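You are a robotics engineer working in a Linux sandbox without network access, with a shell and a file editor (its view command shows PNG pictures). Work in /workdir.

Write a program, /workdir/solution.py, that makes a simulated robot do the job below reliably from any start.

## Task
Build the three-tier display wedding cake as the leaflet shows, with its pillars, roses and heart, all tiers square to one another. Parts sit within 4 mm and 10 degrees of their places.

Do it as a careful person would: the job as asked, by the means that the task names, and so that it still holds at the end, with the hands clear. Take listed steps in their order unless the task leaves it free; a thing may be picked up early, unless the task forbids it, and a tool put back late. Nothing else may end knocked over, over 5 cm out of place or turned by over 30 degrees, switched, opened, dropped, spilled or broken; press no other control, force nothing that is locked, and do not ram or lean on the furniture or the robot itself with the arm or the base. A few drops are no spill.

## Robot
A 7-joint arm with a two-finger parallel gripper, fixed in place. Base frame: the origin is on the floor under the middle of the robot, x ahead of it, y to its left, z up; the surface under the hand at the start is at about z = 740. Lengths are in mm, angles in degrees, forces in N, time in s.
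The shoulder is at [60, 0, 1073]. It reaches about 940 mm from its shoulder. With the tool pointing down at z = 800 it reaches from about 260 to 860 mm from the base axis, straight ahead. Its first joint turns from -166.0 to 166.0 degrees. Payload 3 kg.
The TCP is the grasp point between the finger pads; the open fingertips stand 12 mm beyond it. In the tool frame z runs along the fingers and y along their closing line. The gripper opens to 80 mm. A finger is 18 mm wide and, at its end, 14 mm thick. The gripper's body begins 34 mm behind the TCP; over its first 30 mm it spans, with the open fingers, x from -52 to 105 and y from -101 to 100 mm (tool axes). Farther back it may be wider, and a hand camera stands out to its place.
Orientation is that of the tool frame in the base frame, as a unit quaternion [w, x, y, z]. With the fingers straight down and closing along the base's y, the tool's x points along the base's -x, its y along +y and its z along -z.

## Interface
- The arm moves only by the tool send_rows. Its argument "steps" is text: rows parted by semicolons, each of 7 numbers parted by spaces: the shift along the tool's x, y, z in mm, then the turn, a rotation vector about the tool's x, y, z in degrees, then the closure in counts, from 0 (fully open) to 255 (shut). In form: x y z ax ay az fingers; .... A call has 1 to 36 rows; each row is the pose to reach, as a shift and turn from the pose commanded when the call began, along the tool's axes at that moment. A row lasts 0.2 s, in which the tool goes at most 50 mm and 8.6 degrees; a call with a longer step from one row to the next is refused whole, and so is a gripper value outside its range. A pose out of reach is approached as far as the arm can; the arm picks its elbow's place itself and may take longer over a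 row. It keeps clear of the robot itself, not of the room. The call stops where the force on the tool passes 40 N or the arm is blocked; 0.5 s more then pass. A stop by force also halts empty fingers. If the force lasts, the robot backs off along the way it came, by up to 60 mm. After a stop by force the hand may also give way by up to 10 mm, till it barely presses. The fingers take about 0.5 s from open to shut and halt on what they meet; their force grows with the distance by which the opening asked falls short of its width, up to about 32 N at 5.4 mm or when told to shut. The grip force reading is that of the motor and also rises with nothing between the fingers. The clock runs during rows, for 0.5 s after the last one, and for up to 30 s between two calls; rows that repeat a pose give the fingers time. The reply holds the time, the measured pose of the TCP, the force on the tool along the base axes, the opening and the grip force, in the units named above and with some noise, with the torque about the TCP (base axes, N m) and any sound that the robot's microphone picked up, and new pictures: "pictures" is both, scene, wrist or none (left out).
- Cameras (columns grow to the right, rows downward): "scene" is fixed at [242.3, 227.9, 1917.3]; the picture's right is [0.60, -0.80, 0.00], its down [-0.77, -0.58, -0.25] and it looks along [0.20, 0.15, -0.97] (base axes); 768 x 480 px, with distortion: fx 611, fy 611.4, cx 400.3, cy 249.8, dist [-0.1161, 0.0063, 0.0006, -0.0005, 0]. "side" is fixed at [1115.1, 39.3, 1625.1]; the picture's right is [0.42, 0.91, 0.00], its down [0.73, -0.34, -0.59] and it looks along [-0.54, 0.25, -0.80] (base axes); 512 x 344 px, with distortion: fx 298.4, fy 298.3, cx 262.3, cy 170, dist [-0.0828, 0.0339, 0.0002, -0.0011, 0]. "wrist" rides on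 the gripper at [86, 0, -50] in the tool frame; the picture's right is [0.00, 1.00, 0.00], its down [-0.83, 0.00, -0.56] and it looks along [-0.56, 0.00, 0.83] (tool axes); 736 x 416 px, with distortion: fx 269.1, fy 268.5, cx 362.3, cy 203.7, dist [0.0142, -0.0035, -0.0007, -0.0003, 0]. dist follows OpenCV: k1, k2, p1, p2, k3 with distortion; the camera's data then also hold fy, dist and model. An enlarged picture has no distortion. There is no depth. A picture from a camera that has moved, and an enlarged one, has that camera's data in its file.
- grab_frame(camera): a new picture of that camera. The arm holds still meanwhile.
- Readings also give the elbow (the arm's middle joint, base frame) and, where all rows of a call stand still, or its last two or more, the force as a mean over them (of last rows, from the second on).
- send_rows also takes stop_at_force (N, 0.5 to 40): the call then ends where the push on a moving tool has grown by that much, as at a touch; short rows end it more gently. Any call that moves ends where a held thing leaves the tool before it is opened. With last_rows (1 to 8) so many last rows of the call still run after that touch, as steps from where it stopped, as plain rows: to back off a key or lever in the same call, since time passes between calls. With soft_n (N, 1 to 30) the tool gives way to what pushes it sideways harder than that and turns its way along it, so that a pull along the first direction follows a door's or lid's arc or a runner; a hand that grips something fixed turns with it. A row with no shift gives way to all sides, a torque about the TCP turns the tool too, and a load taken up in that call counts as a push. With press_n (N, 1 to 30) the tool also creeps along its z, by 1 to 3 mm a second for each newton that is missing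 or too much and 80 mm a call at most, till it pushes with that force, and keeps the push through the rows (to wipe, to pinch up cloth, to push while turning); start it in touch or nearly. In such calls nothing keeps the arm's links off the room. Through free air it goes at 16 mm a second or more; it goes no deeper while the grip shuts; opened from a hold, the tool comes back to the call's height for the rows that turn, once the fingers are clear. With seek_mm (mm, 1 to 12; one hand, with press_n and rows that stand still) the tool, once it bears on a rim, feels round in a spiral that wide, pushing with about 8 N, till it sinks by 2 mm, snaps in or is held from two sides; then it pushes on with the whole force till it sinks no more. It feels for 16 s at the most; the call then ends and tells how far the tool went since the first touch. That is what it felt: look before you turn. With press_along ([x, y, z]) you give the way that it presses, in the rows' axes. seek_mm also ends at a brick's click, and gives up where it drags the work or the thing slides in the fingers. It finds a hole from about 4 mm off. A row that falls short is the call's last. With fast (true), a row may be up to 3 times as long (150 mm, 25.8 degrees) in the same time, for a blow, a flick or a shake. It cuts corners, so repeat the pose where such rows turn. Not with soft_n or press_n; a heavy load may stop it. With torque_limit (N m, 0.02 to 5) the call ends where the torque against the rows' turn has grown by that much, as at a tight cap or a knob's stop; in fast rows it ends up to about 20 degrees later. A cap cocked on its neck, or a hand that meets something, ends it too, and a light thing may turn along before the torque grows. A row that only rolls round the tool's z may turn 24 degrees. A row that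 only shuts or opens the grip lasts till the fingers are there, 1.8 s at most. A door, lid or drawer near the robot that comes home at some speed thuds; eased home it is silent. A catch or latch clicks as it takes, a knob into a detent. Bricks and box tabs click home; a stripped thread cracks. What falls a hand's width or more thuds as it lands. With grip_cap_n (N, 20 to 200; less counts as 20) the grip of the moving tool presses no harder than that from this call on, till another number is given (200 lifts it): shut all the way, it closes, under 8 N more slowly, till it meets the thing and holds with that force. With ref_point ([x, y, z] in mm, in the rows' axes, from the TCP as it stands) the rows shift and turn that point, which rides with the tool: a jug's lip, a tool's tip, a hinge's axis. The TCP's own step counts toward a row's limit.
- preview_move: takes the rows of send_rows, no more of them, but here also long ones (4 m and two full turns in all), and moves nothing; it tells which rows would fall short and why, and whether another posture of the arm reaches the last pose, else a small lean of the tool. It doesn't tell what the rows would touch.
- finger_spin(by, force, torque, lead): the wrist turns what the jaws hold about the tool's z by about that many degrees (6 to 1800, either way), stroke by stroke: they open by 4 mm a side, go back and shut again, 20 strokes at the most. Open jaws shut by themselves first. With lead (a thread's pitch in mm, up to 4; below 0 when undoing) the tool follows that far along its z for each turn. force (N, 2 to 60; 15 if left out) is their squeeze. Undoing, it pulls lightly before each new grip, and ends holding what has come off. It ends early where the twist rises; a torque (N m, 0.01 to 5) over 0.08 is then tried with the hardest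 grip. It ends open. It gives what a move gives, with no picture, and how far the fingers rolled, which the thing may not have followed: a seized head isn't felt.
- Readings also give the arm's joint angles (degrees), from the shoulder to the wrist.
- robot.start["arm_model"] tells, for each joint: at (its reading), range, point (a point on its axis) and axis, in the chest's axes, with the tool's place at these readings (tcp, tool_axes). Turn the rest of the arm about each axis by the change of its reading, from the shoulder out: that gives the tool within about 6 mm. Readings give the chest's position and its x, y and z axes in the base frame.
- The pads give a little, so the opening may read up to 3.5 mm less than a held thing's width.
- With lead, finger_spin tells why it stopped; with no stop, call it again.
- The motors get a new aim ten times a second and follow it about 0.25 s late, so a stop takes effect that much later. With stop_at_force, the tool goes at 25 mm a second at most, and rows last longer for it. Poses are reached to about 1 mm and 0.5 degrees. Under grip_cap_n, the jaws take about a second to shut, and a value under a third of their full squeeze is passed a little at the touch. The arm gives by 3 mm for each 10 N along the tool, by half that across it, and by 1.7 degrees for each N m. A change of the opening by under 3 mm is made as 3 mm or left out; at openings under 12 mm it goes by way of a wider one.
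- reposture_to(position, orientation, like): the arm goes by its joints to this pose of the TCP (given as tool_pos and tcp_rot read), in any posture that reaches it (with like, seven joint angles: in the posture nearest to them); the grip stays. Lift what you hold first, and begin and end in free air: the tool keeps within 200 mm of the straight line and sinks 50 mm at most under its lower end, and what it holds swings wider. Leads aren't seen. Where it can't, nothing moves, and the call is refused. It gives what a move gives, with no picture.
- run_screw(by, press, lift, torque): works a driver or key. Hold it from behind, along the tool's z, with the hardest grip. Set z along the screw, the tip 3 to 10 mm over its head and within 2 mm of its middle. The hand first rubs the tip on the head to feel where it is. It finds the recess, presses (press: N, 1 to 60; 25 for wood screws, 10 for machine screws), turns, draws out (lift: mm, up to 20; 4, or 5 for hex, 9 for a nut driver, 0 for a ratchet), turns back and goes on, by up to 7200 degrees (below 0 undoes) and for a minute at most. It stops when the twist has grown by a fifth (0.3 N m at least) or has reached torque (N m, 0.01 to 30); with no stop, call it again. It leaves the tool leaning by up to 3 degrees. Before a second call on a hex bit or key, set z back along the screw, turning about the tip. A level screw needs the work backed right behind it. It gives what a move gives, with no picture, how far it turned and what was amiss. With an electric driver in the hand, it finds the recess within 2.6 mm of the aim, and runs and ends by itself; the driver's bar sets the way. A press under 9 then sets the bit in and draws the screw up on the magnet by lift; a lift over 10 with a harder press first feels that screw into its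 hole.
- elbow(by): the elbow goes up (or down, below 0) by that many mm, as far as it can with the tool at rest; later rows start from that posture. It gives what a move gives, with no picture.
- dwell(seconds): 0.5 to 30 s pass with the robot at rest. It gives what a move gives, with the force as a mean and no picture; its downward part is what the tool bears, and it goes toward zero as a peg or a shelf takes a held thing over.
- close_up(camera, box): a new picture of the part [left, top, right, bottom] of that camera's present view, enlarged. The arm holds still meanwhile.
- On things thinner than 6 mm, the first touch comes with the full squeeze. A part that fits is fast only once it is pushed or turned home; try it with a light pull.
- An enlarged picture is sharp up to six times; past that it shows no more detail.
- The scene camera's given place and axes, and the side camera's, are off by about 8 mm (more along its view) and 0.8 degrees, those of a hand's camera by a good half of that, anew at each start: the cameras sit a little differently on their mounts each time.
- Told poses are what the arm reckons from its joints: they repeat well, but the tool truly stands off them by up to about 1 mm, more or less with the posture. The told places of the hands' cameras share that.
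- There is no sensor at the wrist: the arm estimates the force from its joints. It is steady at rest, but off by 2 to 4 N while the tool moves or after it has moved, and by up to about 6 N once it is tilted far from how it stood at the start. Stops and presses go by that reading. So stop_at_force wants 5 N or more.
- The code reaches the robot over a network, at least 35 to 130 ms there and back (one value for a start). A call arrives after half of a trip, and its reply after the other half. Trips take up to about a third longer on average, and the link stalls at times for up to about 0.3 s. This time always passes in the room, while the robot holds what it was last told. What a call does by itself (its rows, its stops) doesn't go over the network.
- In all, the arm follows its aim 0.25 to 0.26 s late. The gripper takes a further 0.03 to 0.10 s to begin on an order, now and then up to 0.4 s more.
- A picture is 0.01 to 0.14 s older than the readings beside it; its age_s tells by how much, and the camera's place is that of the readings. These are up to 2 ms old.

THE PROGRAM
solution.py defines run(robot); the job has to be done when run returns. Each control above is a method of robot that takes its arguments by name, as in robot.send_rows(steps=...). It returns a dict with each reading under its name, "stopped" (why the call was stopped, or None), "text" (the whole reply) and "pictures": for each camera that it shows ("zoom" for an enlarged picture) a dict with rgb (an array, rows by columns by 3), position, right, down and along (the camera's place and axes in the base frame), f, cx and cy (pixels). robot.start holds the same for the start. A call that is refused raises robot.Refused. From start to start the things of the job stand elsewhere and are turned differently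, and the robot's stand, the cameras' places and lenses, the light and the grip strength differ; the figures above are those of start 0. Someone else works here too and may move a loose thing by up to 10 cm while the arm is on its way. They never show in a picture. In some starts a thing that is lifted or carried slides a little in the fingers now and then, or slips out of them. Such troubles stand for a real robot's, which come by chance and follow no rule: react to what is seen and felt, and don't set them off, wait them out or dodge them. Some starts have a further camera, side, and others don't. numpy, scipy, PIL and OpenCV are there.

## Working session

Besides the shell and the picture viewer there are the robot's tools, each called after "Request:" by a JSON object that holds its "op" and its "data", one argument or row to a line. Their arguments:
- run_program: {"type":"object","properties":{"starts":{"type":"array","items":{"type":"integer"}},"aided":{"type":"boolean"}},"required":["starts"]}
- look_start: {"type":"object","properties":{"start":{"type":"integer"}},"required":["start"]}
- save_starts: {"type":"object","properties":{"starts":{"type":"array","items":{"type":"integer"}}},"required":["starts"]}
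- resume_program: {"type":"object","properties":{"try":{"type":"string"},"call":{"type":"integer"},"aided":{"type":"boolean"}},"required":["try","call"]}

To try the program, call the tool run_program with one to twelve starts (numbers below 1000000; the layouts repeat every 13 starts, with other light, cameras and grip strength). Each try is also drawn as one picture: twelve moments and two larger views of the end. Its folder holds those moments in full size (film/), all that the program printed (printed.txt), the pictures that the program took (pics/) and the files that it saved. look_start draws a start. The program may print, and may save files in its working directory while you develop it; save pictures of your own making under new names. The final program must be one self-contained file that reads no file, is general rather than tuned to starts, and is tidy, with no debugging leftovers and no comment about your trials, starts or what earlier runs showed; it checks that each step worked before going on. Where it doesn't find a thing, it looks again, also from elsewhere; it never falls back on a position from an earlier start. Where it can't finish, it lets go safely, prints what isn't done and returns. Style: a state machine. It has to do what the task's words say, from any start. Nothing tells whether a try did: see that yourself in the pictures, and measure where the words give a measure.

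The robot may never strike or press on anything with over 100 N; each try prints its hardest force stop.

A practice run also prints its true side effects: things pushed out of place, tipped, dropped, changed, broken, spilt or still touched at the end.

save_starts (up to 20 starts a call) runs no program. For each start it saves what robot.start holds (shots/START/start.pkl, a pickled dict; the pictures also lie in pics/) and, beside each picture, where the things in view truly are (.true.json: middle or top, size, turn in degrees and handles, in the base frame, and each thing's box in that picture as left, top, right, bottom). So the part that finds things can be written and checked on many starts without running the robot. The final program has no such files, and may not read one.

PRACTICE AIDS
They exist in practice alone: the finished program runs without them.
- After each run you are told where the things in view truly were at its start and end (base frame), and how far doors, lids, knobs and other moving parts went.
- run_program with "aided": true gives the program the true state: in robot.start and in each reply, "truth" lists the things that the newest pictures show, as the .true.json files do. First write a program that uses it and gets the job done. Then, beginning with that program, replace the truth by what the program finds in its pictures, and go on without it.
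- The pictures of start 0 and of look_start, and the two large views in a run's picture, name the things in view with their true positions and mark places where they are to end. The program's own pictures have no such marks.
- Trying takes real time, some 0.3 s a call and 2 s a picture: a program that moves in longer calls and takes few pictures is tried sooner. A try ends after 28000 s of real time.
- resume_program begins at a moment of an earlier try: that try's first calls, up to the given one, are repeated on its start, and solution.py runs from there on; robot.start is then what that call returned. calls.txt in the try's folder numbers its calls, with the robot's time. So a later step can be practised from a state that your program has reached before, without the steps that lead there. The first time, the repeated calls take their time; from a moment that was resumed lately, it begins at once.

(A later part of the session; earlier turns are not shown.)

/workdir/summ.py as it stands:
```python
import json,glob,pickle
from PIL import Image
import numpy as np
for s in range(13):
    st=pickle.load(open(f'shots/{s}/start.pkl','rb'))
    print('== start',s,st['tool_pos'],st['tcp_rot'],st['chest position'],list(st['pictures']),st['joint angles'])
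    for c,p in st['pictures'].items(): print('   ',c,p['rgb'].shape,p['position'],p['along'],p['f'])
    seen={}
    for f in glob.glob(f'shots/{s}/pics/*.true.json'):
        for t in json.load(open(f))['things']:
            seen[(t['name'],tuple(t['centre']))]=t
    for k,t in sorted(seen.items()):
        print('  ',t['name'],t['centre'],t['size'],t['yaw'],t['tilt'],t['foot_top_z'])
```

```bash
cd /workdir; cut -c1-420 runs/008_start3/printed.txt | head -32
```

```text
rep  want [ 50.   6.   0. 131.  -0.  43.   5.] 0.0 got [ 48.   6.   2. 131.  -1.  43.   5.] err [-0.3  0.1 -0.4] dt 1.9 None
rows pred [ 48.  11.   2. 132.  -1.  36.   5.] got [ 47.  11.   2. 132.  -1.  37.   5.] fkerr [-0.6  0.1 -0.4] err [ 0.4 -0.2  0.5] dt 1.0
rows pred [ 47.   6.   2. 131.  -0.  43.   5.] got [ 47.   6.   3. 131.  -0.  43.   5.] fkerr [-0.5 -0.3 -0.1] err [-0.7 -0.2 -0.6] dt 1.0
rep  want [  33.    6.   13.  132. -153.    3.  119.] 177.3 got [ -34.   19.   77.  138. -128.   14.  114.] err [-0.4  0.2 -0.5] dt 3.9 None
rows pred [ -27.   30.   69.  139. -137.   23.  115.] got [ -30.   35.   72.  140. -136.   27.  110.] fkerr [ 0.3 -0.4 -0.1] err [ 0.3 -0.1  0.4] dt 0.9
rows pred [ -38.   25.   81.  140. -126.   19.  107.] got [ -41.   33.   84.  142. -123.   25.   99.] fkerr [-0.4  0.1  0.2] err [-0.1  0.   0.3] dt 1.0
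rep  want [ 50.   6.   0. 131.  -0.  43.   5.] 0.0 got [ 46.   6.   4. 131.  -1.  43.   5.] err [-0.1  0.   0.1] dt 3.7 None
rows pred [ 46.  11.   4. 132.  -1.  36.   5.] got [ 46.  11.   4. 132.  -1.  37.   5.] fkerr [-0.  -0.6 -0.7] err [ 0.4 -0.1  0.6] dt 1.0
rows pred [ 45.   6.   4. 131.  -1.  43.   5.] got [ 45.   6.   4. 131.  -1.  44.   5.] fkerr [-0.  -0.   0.4] err [-0.5  0.2 -0.6] dt 1.0
rep  want [  37.   11.   -0.  127.   52.   63. -131.] 0.0 got [  35.   11.    2.  127.   52.   62. -131.] err [ 0.4 -0.3  0.4] dt 4.0 None
rows pred [  35.   17.    3.  126.   54.   58. -136.] got [  35.   17.    3.  126.   54.   58. -136.] fkerr [-0.2 -0.5 -0.4] err [-0.2  0.6 -0.1] dt 1.0
rows pred [  35.   11.    2.  127.   52.   62. -131.] got [  34.   11.    3.  127.   52.   62. -131.] fkerr [ 0.5 -0.7 -0.2] err [-0.5 -0.5 -0.1] dt 1.0
rep  want [  54.    8.   -0.  155.   14.  -28. -186.] 0.0 got [  56.    8.   -2.  155.   14.  -27. -186.] err [0.3 0.  0.3] dt 2.9 None
go [400. 400. 900.] -> [399.8 401.  911.1] dR [-0.09  0.43 -0.06] F [-0.8, -0.9, -0.4] w 80.0 0.0 q [75.3, 16.3, -24.6, 153.7, -0.4, -32.8, -170.2] None t 25.5
rows pred [  54.   17.   -1.  153.   10.  -33. -182.] got [  75.   16.  -25.  154.   -0.  -33. -170.] fkerr [ 0.4 -0.6 -0.2] err [-0.2  1.  11.1] dt 1.2
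rows pred [  79.    8.  -27.  155.    5.  -27. -177.] got [  80.    8.  -28.  155.    6.  -27. -177.] fkerr [-0. -0. -0.] err [ 0.  -0.6  0.1] dt 0.9
rep  want [  54.   43.   18.   65.  146.  -33. -209.] 469.9 got [-48. -42. 106. 125.  -4.  54. -74.] err [-0.3 -0.3  0.1] dt 4.8 None
rows pred [-53. -46. 112. 125.  -2.  49. -72.] got [-54. -46. 112. 126.  -2.  48. -72.] fkerr [ 0.4 -0.7 -0. ] err [ 0.5  0.2 -1. ] dt 1.0
rows pred [-49. -42. 106. 125.  -5.  53. -74.] got [-48. -41. 106. 125.  -5.  53. -74.] fkerr [-0.3  0.   0. ] err [-0.4  0.2  0.5] dt 1.0
rep  want [-78. -99.  73. 129. 140. 154.  55.] 114.3 got [-73. -92.  80. 125. 114. 137.  41.] err [0.1 0.1 0.1] dt 3.7 None
rows pred [-72. -94.  86. 125. 117. 134.  40.] got [-72. -83.  90. 125. 109. 125.  36.] fkerr [-0.1 -0.1  0.6] err [-0.4  0.   0. ] dt 1.0
rows pred [-71. -81.  84. 124. 105. 128.  38.] got [-71. -81.  84. 124. 105. 128.  38.] fkerr [-0.8 -0.4 -0.4] err [0.4 0.4 0. ] dt 1.0
Traceback (most recent call last):
  File "solution.py", line 72, in run
    rep(p,R); rows(p+[0,0,-50],R); rows(p,R)
    ~~~^^^^^
  File "solution.py", line 67, in rep
    a.take(robot.reposture_to(position=list(map(float,p)),orientation=[w,x,y,z],like=list(map(float,q))))
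```

```bash
cd /workdir; ls; ls dev runs; cat dev/base0.py dev/kin0.py
```

```text
cal.pkl
cal0.py
cal1.py
dev
m2.py
m3.py
meas.py
mont.py
pics
runs
shots
solution.py
start0
summ.py
t.py
v
dev:
base0.py
e1.py
e2.py
e3.py
e4.py
e5.py
kin0.py

runs:
002_start0
003_start0
004_start0
004_start1
004_start11
004_start12
004_start4
004_start6
004_start7
005_start0
006_start0
007_start0
008_start3
import numpy as np, cv2, pickle, time
from scipy.spatial.transform import Rotation as Rot
np.set_printoptions(precision=2,suppress=True,linewidth=160)
def rot(axis,deg): return Rot.from_euler(axis,deg,degrees=True).as_matrix()
DOWN=np.diag([-1.,1,-1])
def ori(yaw,tilt=0): return rot('z',yaw)@DOWN@rot('y',tilt)
class A:
    def __init__(s,robot):
        s.r=robot; s.take(robot.start); s.g=0; s.log=[]
    def take(s,r):
        if 'tool_pos' in r:
            s.last=r; s.p=np.array(r['tool_pos'],float); w,x,y,z=r['tcp_rot']; s.R=Rot.from_quat([x,y,z,w]).as_matrix()
        return r
    def go(s,p=None,R=None,g=None,step=45,ang=8,hold=0,**kw):
        p=s.p if p is None else np.array(p,float); R=s.R if R is None else R
        if g is not None: s.g=g
        d=s.R.T@(p-s.p); w=Rot.from_matrix(s.R.T@R).as_rotvec(degrees=True)
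        n=int(max(1,np.ceil(np.linalg.norm(d)/step),np.ceil(np.linalg.norm(w)/ang)))
        rows=[np.r_[d*k/n,w*k/n] for k in list(range(1,n+1))+[n]*hold]
        r=s.take(s.r.send_rows(steps=';'.join(' '.join('%.3f'%v for v in x)+' %d'%s.g for x in rows),**kw))
        if r['stopped'] or np.linalg.norm(s.p-p)>4: print('go',p,'->',s.p,'dR',Rot.from_matrix(s.R.T@R).as_rotvec(degrees=True),'F',r['ft_force'],'w',r['gripper_width'],r['finger_force'],'q',r['joint angles'],r['stopped'],'t',r['time'])
        return r
    def pic(s,cam='wrist',box=None,tag=''):
        r=s.r.close_up(camera=cam,box=box) if box is not None else s.r.grab_frame(camera=cam)
        P=r['pictures']['zoom' if box is not None else cam]
        s.log.append(dict(tag=tag,cam=cam,box=box,P=P,p=s.p.copy(),R=s.R.copy(),q=s.last['joint angles'],truth=r.get('truth'),w=s.last['gripper_width']))
        return P
    def zoom_at(s,P,X,half,cam='wrist',tag=''):
        d=np.array(X)-P['position']; z=d@P['along']
        u=P['cx']+P['f']*(d@P['right'])/z; v=P['cy']+P['f']*(d@P['down'])/z; h=P['f']*half/z
        H,W=P['rgb'].shape[:2]
        return s.pic(cam,[int(max(0,u-h*W/H)),int(max(0,v-h)),int(min(W,u+h*W/H)),int(min(H,v+h))],tag)
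    def look(s,X,yaw,dist,tilt=0):
        R=ori(yaw,tilt); c=np.array([86,0,-50.]); al=np.array([-.562,0,.827])
        s.go(np.array(X)-R@(c+al*dist),R)
    def save(s): pickle.dump(s.log,open('log.pkl','wb'))
class Kin:
    def __init__(s,st):
        m=st['arm_model']; s.q0=np.array(m['at']); s.lim=np.array(m['range']); c=np.array(st['chest position'])
        s.pt=np.array(m['point'])+c; s.ax=np.array(m['axis']); s.ax/=np.linalg.norm(s.ax,axis=1)[:,None]; s.tcp=np.array(m['tcp'])+c; s.R0=np.array(m['tool_axes']).T
    def fk(s,q):
        R=np.eye(3); t=np.zeros(3); P=[];A=[]
        for i in range(7):
            P.append(R@s.pt[i]+t); A.append(R@s.ax[i])
            Ri=Rot.from_rotvec(s.ax[i]*(q[i]-s.q0[i]),degrees=True).as_matrix()
            t=t+R@(s.pt[i]-Ri@s.pt[i]); R=R@Ri
        p=R@s.tcp+t; A=np.array(A); P=np.array(P)
        return p,R@s.R0,np.vstack([np.cross(A,p-P).T/300,A.T])
    def ik(s,q,p,R,k3=0,n=30):
        q=np.array(q,float)
        for it in range(n):
            p1,R1,J=s.fk(q); e=np.r_[(p-p1)/300,Rot.from_matrix(R@R1.T).as_rotvec()]
            Ji=J.T@np.linalg.inv(J@J.T+1e-4*np.eye(6)); dq=np.degrees(Ji@e)
            g=np.zeros(7); g[2]=-k3*q[2]; dq+=g-Ji@J@g
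            q=np.clip(q+dq*min(1,15/max(abs(dq).max(),1e-9)),*s.lim.T)
        return q,np.linalg.norm(e)*300
```

```bash
cd /workdir; cat cal0.py cal1.py meas.py mont.py; python3 summ.py | head -150
```

```text
import pickle,numpy as np,cv2,sys
from scipy.spatial.transform import Rotation as Rot
from scipy.optimize import least_squares
from scipy.ndimage import map_coordinates
np.set_printoptions(precision=2,suppress=True,linewidth=160)
def cam(P,c=np.zeros(6)):
    R=np.array([P['right'],P['down'],P['along']]).T
    return np.array(P['position'])+R@c[:3], R@Rot.from_rotvec(c[3:],degrees=True).as_matrix()
def proj(P,X,c=np.zeros(6)):
    o,R=cam(P,c); d=(np.array(X)-o)@R; xy=d[...,:2]/d[...,2:]
    if 'dist' in P:
        k1,k2,p1,p2,k3=P['dist']; r2=(xy**2).sum(-1,keepdims=True); x,y=xy[...,:1],xy[...,1:]
        xy=xy*(1+k1*r2+k2*r2**2)+np.concatenate([2*p1*x*y+p2*(r2+2*x*x),p1*(r2+2*y*y)+2*p2*x*y],-1)
    return xy*[P['f'],P.get('fy',P['f'])]+[P['cx'],P['cy']]
def back(P,uv,z,c=np.zeros(6)):
    o,R=cam(P,c); uv=np.array(uv,float).reshape(-1,2)
    K=np.array([[P['f'],0,P['cx']],[0,P.get('fy',P['f']),P['cy']],[0,0,1]])
    xy=cv2.undistortPoints(uv[:,None],K,np.array(P.get('dist',[0]*5),float))[:,0]
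    d=np.c_[xy,np.ones(len(xy))]@R.T
    return o+d*((z-o[2])/d[:,2:])
def hole(P,X,r,z):
    # outer rim of the chamfer
    g=P['rgb'].astype(float).mean(2); X=np.array(X,float)
    gx,gy=np.meshgrid(np.arange(-14,14.1,.25),np.arange(-14,14.1,.25)); pts=X+np.stack([gx,gy,0*gx],-1)
    uv=proj(P,pts); im=map_coordinates(g,[uv[...,1],uv[...,0]],order=1,cval=np.nan)
    if np.isnan(im).any(): return None
    m=(im<0.8*np.median(im)).astype(np.uint8); n,l,st,ce=cv2.connectedComponentsWithStats(m)
    if n<2: return None
    k=1+np.argmin(np.linalg.norm(ce[1:]-56,axis=1)+1000*(st[1:,4]<300))
    if st[k,4]>4500 or st[k,4]<300: return None
    X=X+np.r_[(ce[k]-56)*.25,0]
    for it in range(2):
        a=np.linspace(0,2*np.pi,48,endpoint=False); D=np.c_[np.cos(a),np.sin(a),0*a]; rr=np.arange(r-3,r+3,.05)
        uv=proj(P,X+D[:,None]*rr[:,None]); pr=map_coordinates(g,[uv[...,1],uv[...,0]],order=1)
        top=np.median(pr[:,-20:],1); e=[]
        for p,t in zip(pr,top):
            i=np.where(p<t*0.88)[0]; e.append(rr[i[-1]] if len(i) else r)
        E=X+D*np.array(e)[:,None]
        s=least_squares(lambda q:np.linalg.norm(E[:,:2]-q[:2],axis=1)-q[2],[*X[:2],r],loss='soft_l1',f_scale=.1)
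        X=np.r_[s.x[:2],z]
    return proj(P,X),s.x[2]
def calib(L,tag='cakez',verbose=True):
    T=[t for t in L[-1]['T'] if t['name']=='bottom tier'][0] if 'T' in L[-1] else dict(centre=[491,400,777],yaw=-45)
    def pat(x,y,z,yaw,a,b):
        H=np.array([[a,a,0],[-a,a,0],[-a,-a,0],[a,-a,0],[b,0,0],[0,b,0],[-b,0,0],[0,-b,0]],float)
        return H@Rot.from_euler('z',yaw,degrees=True).as_matrix().T+[x,y,z]
    x0=[*T['centre'][:2],814,T['yaw'],70,72]; H=pat(*x0); obs=[];rad=[[],[]]
    for e in L:
        if e['tag']==tag:
            for i,h in enumerate(H):
                r=hole(e['P'],h,7.5 if i<4 else 5.3,814)
                if r: obs.append((e['P'],i,r[0])); rad[i//4].append(r[1])
    def res(q):
        H=pat(*q[:4],*q[10:12]) if len(q)>10 else pat(*q[:4],70,72)
        return np.concatenate([(proj(P,H[i],q[4:10])-uv)*230/P['f'] for P,i,uv in obs])
    s=least_squares(res,x0[:4]+[0]*6+x0[4:],loss='soft_l1',f_scale=.5)
    if verbose: print(len(obs),'cake',s.x[:4],'true',T['centre'],T['yaw'],'cam',s.x[4:10],'ab',s.x[10:],'rms',np.sqrt((s.fun**2).mean()).round(2),'rad',np.median(rad[0]).round(2),np.median(rad[1]).round(2))
    s=least_squares(res,x0[:4]+[0]*6,loss='soft_l1',f_scale=.5)
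    if verbose: print('      fixed',s.x[:4],'cam',s.x[4:10],'rms',np.sqrt((s.fun**2).mean()).round(2))
    return s.x
if __name__=='__main__':
  for s in (0,1,4,6,7,11,12):
    L=pickle.load(open(f'runs/004_start{s}/log.pkl','rb')); print(s); calib(L); calib(L,'cake')
from cal0 import *
def pat(x,y,z,yaw,a,b):
    H=np.array([[a,a,0],[-a,a,0],[-a,-a,0],[a,-a,0],[b,0,0],[0,b,0],[-b,0,0],[0,-b,0]],float)
    return H@Rot.from_euler('z',yaw,degrees=True).as_matrix().T+[x,y,z]
def corrected(P,c):
    o,R=cam(P,c); Q=dict(P); Q['position']=o; Q['right'],Q['down'],Q['along']=R.T; return Q
def calib2(L,x,tags=('cake','cakez','over','rack','mat'),free=True,verbose=True):
    for it in range(2):
        H=pat(*x[:4],*x[10:12]); obs=[]; rad=[[],[]]
        for e in L:
            if e['tag'] in tags:
                Q=corrected(e['P'],x[4:10])
                for i,h in enumerate(H):
                    r=hole(Q,h,7.9 if i<4 else 5.5,x[2])
                    if r and np.linalg.norm(back(Q,r[0],x[2])[0]-h)<(9 if it==0 else 3): obs.append((e['P'],i,r[0],np.linalg.norm(Q['position']-h))); rad[i//4].append(r[1])
        def res(q):
            H=pat(*q[:4],*(q[10:12] if free else (69,72)))
            return np.concatenate([(proj(P,H[i],q[4:10])-uv)*d/P['f'] for P,i,uv,d in obs])
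        s=least_squares(res,x,loss='cauchy',f_scale=.5); x=s.x
    if verbose: print(len(obs),'cake',x[:4],'cam',x[4:10],'ab',x[10:],'mad',np.median(abs(s.fun)).round(2),'rad',np.median(rad[0]).round(2),np.median(rad[1]).round(2))
    return x
if __name__=='__main__':
  out={}
  for s in (0,1,4,6,7,11,12):
    L=pickle.load(open(f'runs/004_start{s}/log.pkl','rb'))
    T=[t for t in L[-1]['T'] if t['name']=='bottom tier'][0]
    x=np.r_[T['centre'][:2],814,T['yaw'],np.zeros(6),69,72]
    if s==4: x[4:10]=[0,8,0,0,0,0]
    x=calib2(L,x); x[10:]=69,72; out[s]=calib2(L,x,free=False)
  pickle.dump(out,open('cal.pkl','wb'))
from cal1 import *
CAL=pickle.load(open('cal.pkl','rb'))
def load(run,s):
    L=pickle.load(open(f'runs/{run}/log.pkl','rb'))
    return [dict(e,P=corrected(e['P'],CAL[s][4:10])) if e.get('cam')=='wrist' else e for e in L]
def plane(P,o,ex,ey,hx,hy,res,grid=5):
    gx,gy=np.meshgrid(np.arange(-hx,hx,res),np.arange(hy,-hy,-res))
    uv=proj(P,np.array(o)+gx[...,None]*np.array(ex)+gy[...,None]*np.array(ey)).astype(np.float32)
    im=cv2.remap(P['rgb'],uv[...,0],uv[...,1],cv2.INTER_CUBIC)
    ov=im.copy()
    for x in np.arange(-(hx//grid)*grid,hx,grid):
        px=int(round((x+hx)/res)); cv2.line(ov,(px,0),(px,im.shape[0]),(0,255,255) if x else (255,0,0),1)
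        if x%(2*grid)==0: cv2.putText(im,'%d'%x,(px+1,10),0,.35,(255,255,0),1)
    for y in np.arange(-(hy//grid)*grid,hy,grid):
        py=int(round((hy-y)/res)); cv2.line(ov,(0,py),(im.shape[1],py),(0,255,255) if y else (255,0,0),1)
        if y%(2*grid)==0: cv2.putText(im,'%d'%y,(1,py-1),0,.35,(255,255,0),1)
    return cv2.addWeighted(im,.75,ov,.25,0)
def side(P,X,hx,hy,res,grid=5):
    d=np.array(X)-P['position']; ex=np.cross(d,[0,0,1]); ex/=np.linalg.norm(ex)
    return plane(P,X,ex,[0,0,1],hx,hy,res,grid)
def tri(Ps,uvs):
    A=np.zeros((3,3));b=np.zeros(3)
    for P,uv in zip(Ps,uvs):
        d=back(P,uv,700)[0]-P['position']; d/=np.linalg.norm(d); M=np.eye(3)-np.outer(d,d); A+=M; b+=M@P['position']
    return np.linalg.solve(A,b)
import sys
from PIL import Image, ImageDraw
def mont(files,out,cols=2,scale=1):
    ims=[Image.open(f).convert('RGB') for f in files]
    ims=[i.resize((int(i.size[0]*scale),int(i.size[1]*scale)),Image.LANCZOS) for i in ims]
    W=max(i.size[0] for i in ims);H=max(i.size[1] for i in ims)
    o=Image.new('RGB',(cols*W,-(-len(ims)//cols)*H))
    for k,i in enumerate(ims):
        ImageDraw.Draw(i).text((2,2),files[k].split('/')[-1],fill=(255,255,0))
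        o.paste(i,((k%cols)*W,(k//cols)*H))
    o.save(out)
if __name__=='__main__':
    import glob
    d=sys.argv[1]; cols=int(sys.argv[2]); sc=float(sys.argv[3])
    fs=[glob.glob(f'{d}/pics/{int(n):03d}_*.png')[0] for n in sys.argv[4:]]
    mont(fs,'v/m.png',cols,sc)
== start 0 [417.7, 246.8, 1060.8] [0.0, 0.002, 1.0, 0.001] [0.1, 0.2, 1073.1] ['scene', 'wrist', 'side'] [32.7, -18.8, 1.9, 140.4, 0.7, 58.3, 34.3]
    scene (480, 768, 3) [ 242.3  227.9 1917.3] [ 0.2004  0.1503 -0.9681] 611.0
    wrist (416, 736, 3) [ 331.5  248.3 1110.7] [ 0.5634 -0.001  -0.8262] 269.1
    side (344, 512, 3) [1115.1   39.3 1625.1] [-0.5399  0.2483 -0.8043] 298.4
   bottom tier [491.0, 400.0, 777.0] [240.0, 240.0, 74.0] -45.0 0 [740.0, 814.0]
   large separator plate [829.0, 172.0, 763.0] [160.0, 160.0, 31.0] -35.0 0 [748.0, 779.0]
   large sugar rose [200.0, 586.0, 779.0] [46.0, 46.0, 46.0] -43.0 0 [756.0, 802.0]
   long pillar [251.0, 714.0, 795.0] [21.0, 21.0, 96.0] -43.0 0 [747.0, 843.0]
   long pillar [297.0, 670.0, 795.0] [21.0, 21.0, 96.0] -43.0 0 [747.0, 843.0]
   long pillar [344.0, 626.0, 795.0] [21.0, 21.0, 96.0] -43.0 0 [747.0, 843.0]
   long pillar [390.0, 582.0, 795.0] [21.0, 21.0, 96.0] -43.0 0 [747.0, 843.0]
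   middle tier [595.0, 135.0, 773.0] [120.0, 120.0, 50.0] -35.0 0 [748.0, 798.0]
   short pillar [207.0, 668.0, 790.0] [19.0, 19.0, 77.0] -43.0 0 [752.0, 829.0]
   short pillar [253.0, 624.0, 790.0] [19.0, 19.0, 77.0] -43.0 0 [752.0, 829.0]
   short pillar [300.0, 580.0, 790.0] [19.0, 19.0, 77.0] -43.0 0 [752.0, 829.0]
   short pillar [346.0, 536.0, 790.0] [19.0, 19.0, 77.0] -43.0 0 [752.0, 829.0]
   small sugar rose [51.0, 635.0, 761.0] [33.0, 33.0, 42.0] 63.0 180 [740.0, 782.0]
   small sugar rose [212.0, 487.0, 773.0] [33.0, 33.0, 42.0] -43.0 0 [752.0, 794.0]
   small sugar rose [345.0, 456.0, 756.0] [33.0, 33.0, 42.0] -134.0 90 [736.0, 776.0]
   small sugar rose [348.0, 347.0, 754.0] [33.0, 33.0, 42.0] 46.0 76 [727.0, 782.0]
== start 1 [372.6, 42.0, 1080.8] [-0.001, 0.0, 1.0, -0.001] [-0.1, -0.0, 1073.1] ['scene', 'wrist', 'side'] [21.2, -44.7, -12.1, 156.0, -9.2, 68.3, 16.0]
    scene (480, 768, 3) [ 414.9  -22.6 1907.5] [ 0.0314  0.2757 -0.9607] 535.5
    wrist (416, 736, 3) [ 286.3   43.5 1130.7] [ 5.616e-01 -3.000e-04 -8.274e-01] 269.1
    side (344, 512, 3) [1036.8 -662.9 1696.6] [-0.3401  0.7026 -0.6251] 431.4
   bottom tier [491.0, 314.0, 777.0] [240.0, 240.0, 74.0] -46.0 0 [740.0, 814.0]
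   large separator plate [804.0, 83.0, 763.0] [160.0, 160.0, 31.0] -42.0 0 [748.0, 779.0]
   large sugar rose [214.0, 525.0, 779.0] [46.0, 46.0, 46.0] -45.0 0 [756.0, 802.0]
   long pillar [269.0, 652.0, 795.0] [21.0, 21.0, 96.0] -45.0 0 [747.0, 843.0]
   long pillar [314.0, 607.0, 795.0] [21.0, 21.0, 96.0] -45.0 0 [747.0, 843.0]
   long pillar [359.0, 561.0, 795.0] [21.0, 21.0, 96.0] -45.0 0 [747.0, 843.0]
   long pillar [404.0, 516.0, 795.0] [21.0, 21.0, 96.0] -45.0 0 [747.0, 843.0]
   middle tier [590.0, 97.0, 773.0] [120.0, 120.0, 50.0] -36.0 0 [748.0, 798.0]
   short pillar [223.0, 607.0, 790.0] [19.0, 19.0, 77.0] -45.0 0 [752.0, 829.0]
   short pillar [269.0, 561.0, 790.0] [19.0, 19.0, 77.0] -45.0 0 [752.0, 829.0]
   short pillar [314.0, 516.0, 790.0] [19.0, 19.0, 77.0] -45.0 0 [752.0, 829.0]
   short pillar [359.0, 471.0, 790.0] [19.0, 19.0, 77.0] -45.0 0 [752.0, 829.0]
   small sugar rose [73.0, 636.0, 757.0] [33.0, 33.0, 42.0] 66.0 90 [733.0, 780.0]
   small sugar rose [100.0, 498.0, 773.0] [33.0, 33.0, 42.0] 69.0 5 [750.0, 795.0]
   small sugar rose [123.0, 396.0, 761.0] [33.0, 33.0, 42.0] -42.0 180 [740.0, 782.0]
   small sugar rose [272.0, 333.0, 773.0] [33.0, 33.0, 42.0] -100.0 4 [750.0, 795.0]
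== start 2 [391.4, 123.3, 1102.5] [0.0, 0.0, 1.0, 0.0] [0.0, -0.1, 1073.2] ['scene', 'wrist', 'side'] [18.8, -36.5, 1.4, 148.4, 0.9, 68.1, 19.6]
    scene (480, 768, 3) [ 241.5  293.1 1926.8] [ 0.2375  0.0531 -0.9699] 456.8
    wrist (416, 736, 3) [ 306.3  123.1 1152.3] [ 0.562  -0.     -0.8271] 269.1
    side (344, 512, 3) [1005.8 -297.5 1532.2] [-0.3669  0.6078 -0.7042] 314.4
   bottom tier [559.0, 413.0, 777.0] [240.0, 240.0, 74.0] -36.0 0 [740.0, 814.0]
   large separator plate [868.0, 180.0, 763.0] [160.0, 160.0, 31.0] -109.0 0 [748.0, 779.0]
   large sugar rose [285.0, 596.0, 779.0] [46.0, 46.0, 46.0] -45.0 0 [756.0, 802.0]
   long pillar [339.0, 723.0, 795.0] [21.0, 21.0, 96.0] -45.0 0 [747.0, 843.0]
   long pillar [385.0, 677.0, 795.0] [21.0, 21.0, 96.0] -45.0 0 [747.0, 843.0]
   long pillar [430.0, 632.0, 795.0] [21.0, 21.0, 96.0] -45.0 0 [747.0, 843.0]
   long pillar [475.0, 587.0, 795.0] [21.0, 21.0, 96.0] -45.0 0 [747.0, 843.0]
   middle tier [624.0, 150.0, 773.0] [120.0, 120.0, 50.0] -42.0 0 [748.0, 798.0]
   short pillar [294.0, 677.0, 790.0] [19.0, 19.0, 77.0] -45.0 0 [752.0, 829.0]
   short pillar [339.0, 632.0, 790.0] [19.0, 19.0, 77.0] -45.0 0 [752.0, 829.0]
   short pillar [385.0, 587.0, 790.0] [19.0, 19.0, 77.0] -45.0 0 [752.0, 829.0]
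   short pillar [430.0, 542.0, 790.0] [19.0, 19.0, 77.0] -45.0 0 [752.0, 829.0]
   small sugar rose [101.0, 662.0, 757.0] [33.0, 33.0, 42.0] 47.0 90 [733.0, 780.0]
   small sugar rose [249.0, 542.0, 773.0] [33.0, 33.0, 42.0] -45.0 0 [752.0, 794.0]
   small sugar rose [294.0, 496.0, 773.0] [33.0, 33.0, 42.0] -45.0 0 [752.0, 794.0]
   small sugar rose [339.0, 451.0, 773.0] [33.0, 33.0, 42.0] -45.0 0 [752.0, 794.0]
== start 3 [394.4, 397.2, 1010.5] [0.0, 0.0, 1.0, 0.0] [-0.1, -0.1, 1072.9] ['scene', 'wrist', 'side'] [49.4, -0.7, 0.5, 128.9, 0.0, 51.8, 49.9]
    scene (480, 768, 3) [ -95.3  318.4 2180.7] [ 0.273   0.0729 -0.9592] 550.1
    wrist (416, 736, 3) [ 307.8  396.5 1060.6] [ 5.623e-01 -3.000e-04 -8.269e-01] 269.1
    side (344, 512, 3) [ 570.3 -673.4 1677.3] [-0.1097  0.7699 -0.6286] 431.4
   bottom tier [355.0, 475.0, 777.0] [240.0, 240.0, 74.0] -49.0 0 [740.0, 814.0]
   large separator plate [676.0, 250.0, 763.0] [160.0, 160.0, 31.0] 47.0 0 [748.0, 779.0]
   large sugar rose [60.0, 642.0, 779.0] [46.0, 46.0, 46.0] -40.0 0 [756.0, 802.0]
   long pillar [103.0, 773.0, 795.0] [21.0, 21.0, 96.0] -40.0 0 [747.0, 843.0]
   long pillar [152.0, 732.0, 795.0] [21.0, 21.0, 96.0] -40.0 0 [747.0, 843.0]
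   long pillar [201.0, 690.0, 795.0] [21.0, 21.0, 96.0] -40.0 0 [747.0, 843.0]
   long pillar [250.0, 649.0, 795.0] [21.0, 21.0, 96.0] -40.0 0 [747.0, 843.0]
   middle tier [424.0, 208.0, 773.0] [120.0, 120.0, 50.0] 48.0 0 [748.0, 798.0]
   short pillar [62.0, 724.0, 790.0] [19.0, 19.0, 77.0] -40.0 0 [752.0, 829.0]
   short pillar [111.0, 683.0, 790.0] [19.0, 19.0, 77.0] -40.0 0 [752.0, 829.0]
   short pillar [160.0, 642.0, 790.0] [19.0, 19.0, 77.0] -40.0 0 [752.0, 829.0]
   short pillar [209.0, 600.0, 790.0] [19.0, 19.0, 77.0] -40.0 0 [752.0, 829.0]
   small sugar rose [-21.0, 626.0, 773.0] [33.0, 33.0, 42.0] -40.0 0 [752.0, 794.0]
   small sugar rose [28.0, 585.0, 773.0] [33.0, 33.0, 42.0] -40.0 0 [752.0, 794.0]
   small sugar rose [77.0, 544.0, 773.0] [33.0, 33.0, 42.0] -40.0 0 [752.0, 794.0]
   small sugar rose [126.0, 502.0, 773.0] [33.0, 33.0, 42.0] -40.0 0 [752.0, 794.0]
== start 4 [70.2, 369.0, 1043.6] [0.0, 0.0, 1.0, 0.0] [-0.0, -0.0, 1073.0] ['scene', 'wrist', 'side'] [72.1, -31.2, 15.8, 152.5, 9.6, 58.1, 80.6]
    scene (480, 768, 3) [ 183.4  429.1 1920.6] [ 0.2723  0.0135 -0.9621] 441.9
    wrist (416, 736, 3) [ -17.7  368.4 1091.6] [ 5.623e-01 -1.000e-04 -8.268e-01] 269.1
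    side (344, 512, 3) [ 891.1 -377.6 1488.8] [-0.2895  0.7249 -0.6251] 364.1
   bottom tier [563.0, 482.0, 777.0] [240.0, 240.0, 74.0] -45.0 0 [740.0, 814.0]
   large separator plate [896.0, 197.0, 763.0] [160.0, 160.0, 31.0] -60.0 0 [748.0, 779.0]
   large sugar rose [285.0, 667.0, 779.0] [46.0, 46.0, 46.0] -45.0 0 [756.0, 802.0]
   long pillar [339.0, 793.0, 795.0] [21.0, 21.0, 96.0] -45.0 0 [747.0, 843.0]
   long pillar [385.0, 748.0, 795.0] [21.0, 21.0, 96.0] -45.0 0 [747.0, 843.0]
   long pillar [430.0, 703.0, 795.0] [21.0, 21.0, 96.0] -45.0 0 [747.0, 843.0]
   long pillar [475.0, 658.0, 795.0] [21.0, 21.0, 96.0] -45.0 0 [747.0, 843.0]
   middle tier [631.0, 215.0, 773.0] [120.0, 120.0, 50.0] -2.0 0 [748.0, 798.0]
   short pillar [294.0, 748.0, 790.0] [19.0, 19.0, 77.0] -45.0 0 [752.0, 829.0]
   short pillar [339.0, 703.0, 790.0] [19.0, 19.0, 77.0] -45.0 0 [752.0, 829.0]
   short pillar [385.0, 658.0, 790.0] [19.0, 19.0, 77.0] -45.0 0 [752.0, 829.0]
   short pillar [430.0, 612.0, 790.0] [19.0, 19.0, 77.0] -45.0 0 [752.0, 829.0]
   small sugar rose [143.0, 589.0, 761.0] [33.0, 33.0, 42.0] -89.0 180 [740.0, 782.0]
   small sugar rose [249.0, 612.0, 773.0] [33.0, 33.0, 42.0] -45.0 0 [752.0, 794.0]
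   small sugar rose [294.0, 567.0, 773.0] [33.0, 33.0, 42.0] -45.0 0 [752.0, 794.0]
   small sugar rose [382.0, 435.0, 761.0] [33.0, 33.0, 42.0] 150.0 180 [740.0, 782.0]
== start 5 [387.2, 291.8, 1075.7] [0.0, 0.0, 1.0, -0.001] [-0.0, 0.1, 1073.0] ['scene', 'wrist', 'side'] [41.3, -18.9, 0.4, 138.2, 0.1, 60.8, 41.6]
    scene (480, 768, 3) [ 123.7  132.  1912.5] [ 0.2198  0.1752 -0.9597] 610.0
    wrist (416, 736, 3) [ 302.   291.4 1125.9] [ 0.5622 -0.0013 -0.8271] 269.1
    side (344, 512, 3) [ 864.6 -420.9 1468.8] [-0.3403  0.6782 -0.6513] 362.1
   bottom tier [415.0, 330.0, 777.0] [240.0, 240.0, 74.0] -45.0 0 [740.0, 814.0]
   large separator plate [721.0, 86.0, 763.0] [160.0, 160.0, 31.0] -43.0 0 [748.0, 779.0]
   large sugar rose [133.0, 514.0, 779.0] [46.0, 46.0, 46.0] -48.0 0 [756.0, 802.0]
   long pillar [193.0, 638.0, 795.0] [21.0, 21.0, 96.0] -48.0 0 [747.0, 843.0]
   long pillar [236.0, 591.0, 795.0] [21.0, 21.0, 96.0] -48.0 0 [747.0, 843.0]
   long pillar [279.0, 544.0, 795.0] [21.0, 21.0, 96.0] -48.0 0 [747.0, 843.0]
   long pillar [322.0, 496.0, 795.0] [21.0, 21.0, 96.0] -48.0 0 [747.0, 843.0]
   middle tier [501.0, 45.0, 773.0] [120.0, 120.0, 50.0] -23.0 0 [748.0, 798.0]
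   short pillar [146.0, 595.0, 790.0] [19.0, 19.0, 77.0] -48.0 0 [752.0, 829.0]
   short pillar [189.0, 548.0, 790.0] [19.0, 19.0, 77.0] -48.0 0 [752.0, 829.0]
   short pillar [232.0, 500.0, 790.0] [19.0, 19.0, 77.0] -48.0 0 [752.0, 829.0]
   short pillar [275.0, 453.0, 790.0] [19.0, 19.0, 77.0] -48.0 0 [752.0, 829.0]
   small sugar rose [40.0, 622.0, 761.0] [33.0, 33.0, 42.0] -118.0 180 [740.0, 782.0]
   small sugar rose [51.0, 509.0, 773.0] [33.0, 33.0, 42.0] -48.0 0 [752.0, 794.0]
   small sugar rose [138.0, 414.0, 773.0] [33.0, 33.0, 42.0] -48.0 0 [752.0, 794.0]
   small sugar rose [181.0, 367.0, 773.0] [33.0, 33.0, 42.0] -48.0 0 [752.0, 794.0]
== start 6 [59.3, 437.1, 1106.1] [-0.001, 0.0, 1.0, 0.0] [0.0, 0.0, 1073.1] ['scene', 'wrist', 'side'] [65.4, -22.4, 22.2, 135.0, 9.2, 66.1, 82.4]
    scene (480, 768, 3) [ 326.6   65.1 1856.6] [ 0.015   0.3132 -0.9496] 498.9
    wrist (416, 736, 3) [ -25.8  436.5 1156.3] [ 0.5617  0.     -0.8273] 269.1
    side (344, 512, 3) [ 425.8 -574.9 1845.9] [ 0.0102  0.6905 -0.7232] 431.4
   bottom tier [359.0, 471.0, 777.0] [240.0, 240.0, 74.0] -48.0 0 [740.0, 814.0]
   large separator plate [673.0, 221.0, 763.0] [160.0, 160.0, 31.0] -150.0 0 [748.0, 779.0]
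   large sugar rose [73.0, 667.0, 779.0] [46.0, 46.0, 46.0] -45.0 0 [756.0, 802.0]
   long pillar [127.0, 793.0, 795.0] [21.0, 21.0, 96.0] -45.0 0 [747.0, 843.0]
   long pillar [173.0, 748.0, 795.0] [21.0, 21.0, 96.0] -45.0 0 [747.0, 843.0]
   long pillar [218.0, 703.0, 795.0] [21.0, 21.0, 96.0] -45.0 0 [747.0, 843.0]
   long pillar [263.0, 658.0, 795.0] [21.0, 21.0, 96.0] -45.0 0 [747.0, 843.0]
   middle tier [431.0, 210.0, 773.0] [120.0, 120.0, 50.0] -51.0 0 [748.0, 798.0]
   short pillar [82.0, 748.0, 790.0] [19.0, 19.0, 77.0] -45.0 0 [752.0, 829.0]
   short pillar [127.0, 703.0, 790.0] [19.0, 19.0, 77.0] -45.0 0 [752.0, 829.0]
   short pillar [173.0, 658.0, 790.0] [19.0, 19.0, 77.0] -45.0 0 [752.0, 829.0]
   short pillar [218.0, 612.0, 790.0] [19.0, 19.0, 77.0] -45.0 0 [752.0, 829.0]
   small sugar rose [-8.0, 658.0, 773.0] [33.0, 33.0, 42.0] -45.0 0 [752.0, 794.0]
   small sugar rose [37.0, 612.0, 773.0] [33.0, 33.0, 42.0] -45.0 0 [752.0, 794.0]
   small sugar rose [204.0, 522.0, 756.0] [33.0, 33.0, 42.0] -137.0 90 [736.0, 776.0]
   small sugar rose [270.0, 592.0, 753.0] [33.0, 33.0, 42.0] -151.0 69 [727.0, 780.0]
== start 7 [396.7, 105.3, 1100.7] [0.0, -0.001, 1.0, -0.001] [-0.0, -0.0, 1073.0] ['scene', 'wrist', 'side'] [16.1, -36.6, 1.1, 148.7, 0.6, 67.8, 16.7]
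    scene (480, 768, 3) [ 436.5   34.1 1904.4] [ 0.0031  0.3153 -0.949 ] 526.1
    wrist (416, 736, 3) [ 311.8  105.4 1150.4] [ 5.637e-01  3.000e-04 -8.260e-01] 269.1
    side (344, 512, 3) [1270.9 -328.  2304.6] [-0.4461  0.3739 -0.8131] 431.4
   bottom tier [456.0, 435.0, 777.0] [240.0, 240.0, 74.0] -45.0 0 [740.0, 814.0]
   large separator plate [803.0, 202.0, 763.0] [160.0, 160.0, 31.0] -44.0 0 [748.0, 779.0]
   large sugar rose [186.0, 642.0, 779.0] [46.0, 46.0, 46.0] -46.0 0 [756.0, 802.0]
   long pillar [242.0, 768.0, 795.0] [21.0, 21.0, 96.0] -46.0 0 [747.0, 843.0]
   long pillar [287.0, 722.0, 795.0] [21.0, 21.0, 96.0] -46.0 0 [747.0, 843.0]
   long pillar [332.0, 676.0, 795.0] [21.0, 21.0, 96.0] -46.0 0 [747.0, 843.0]
```

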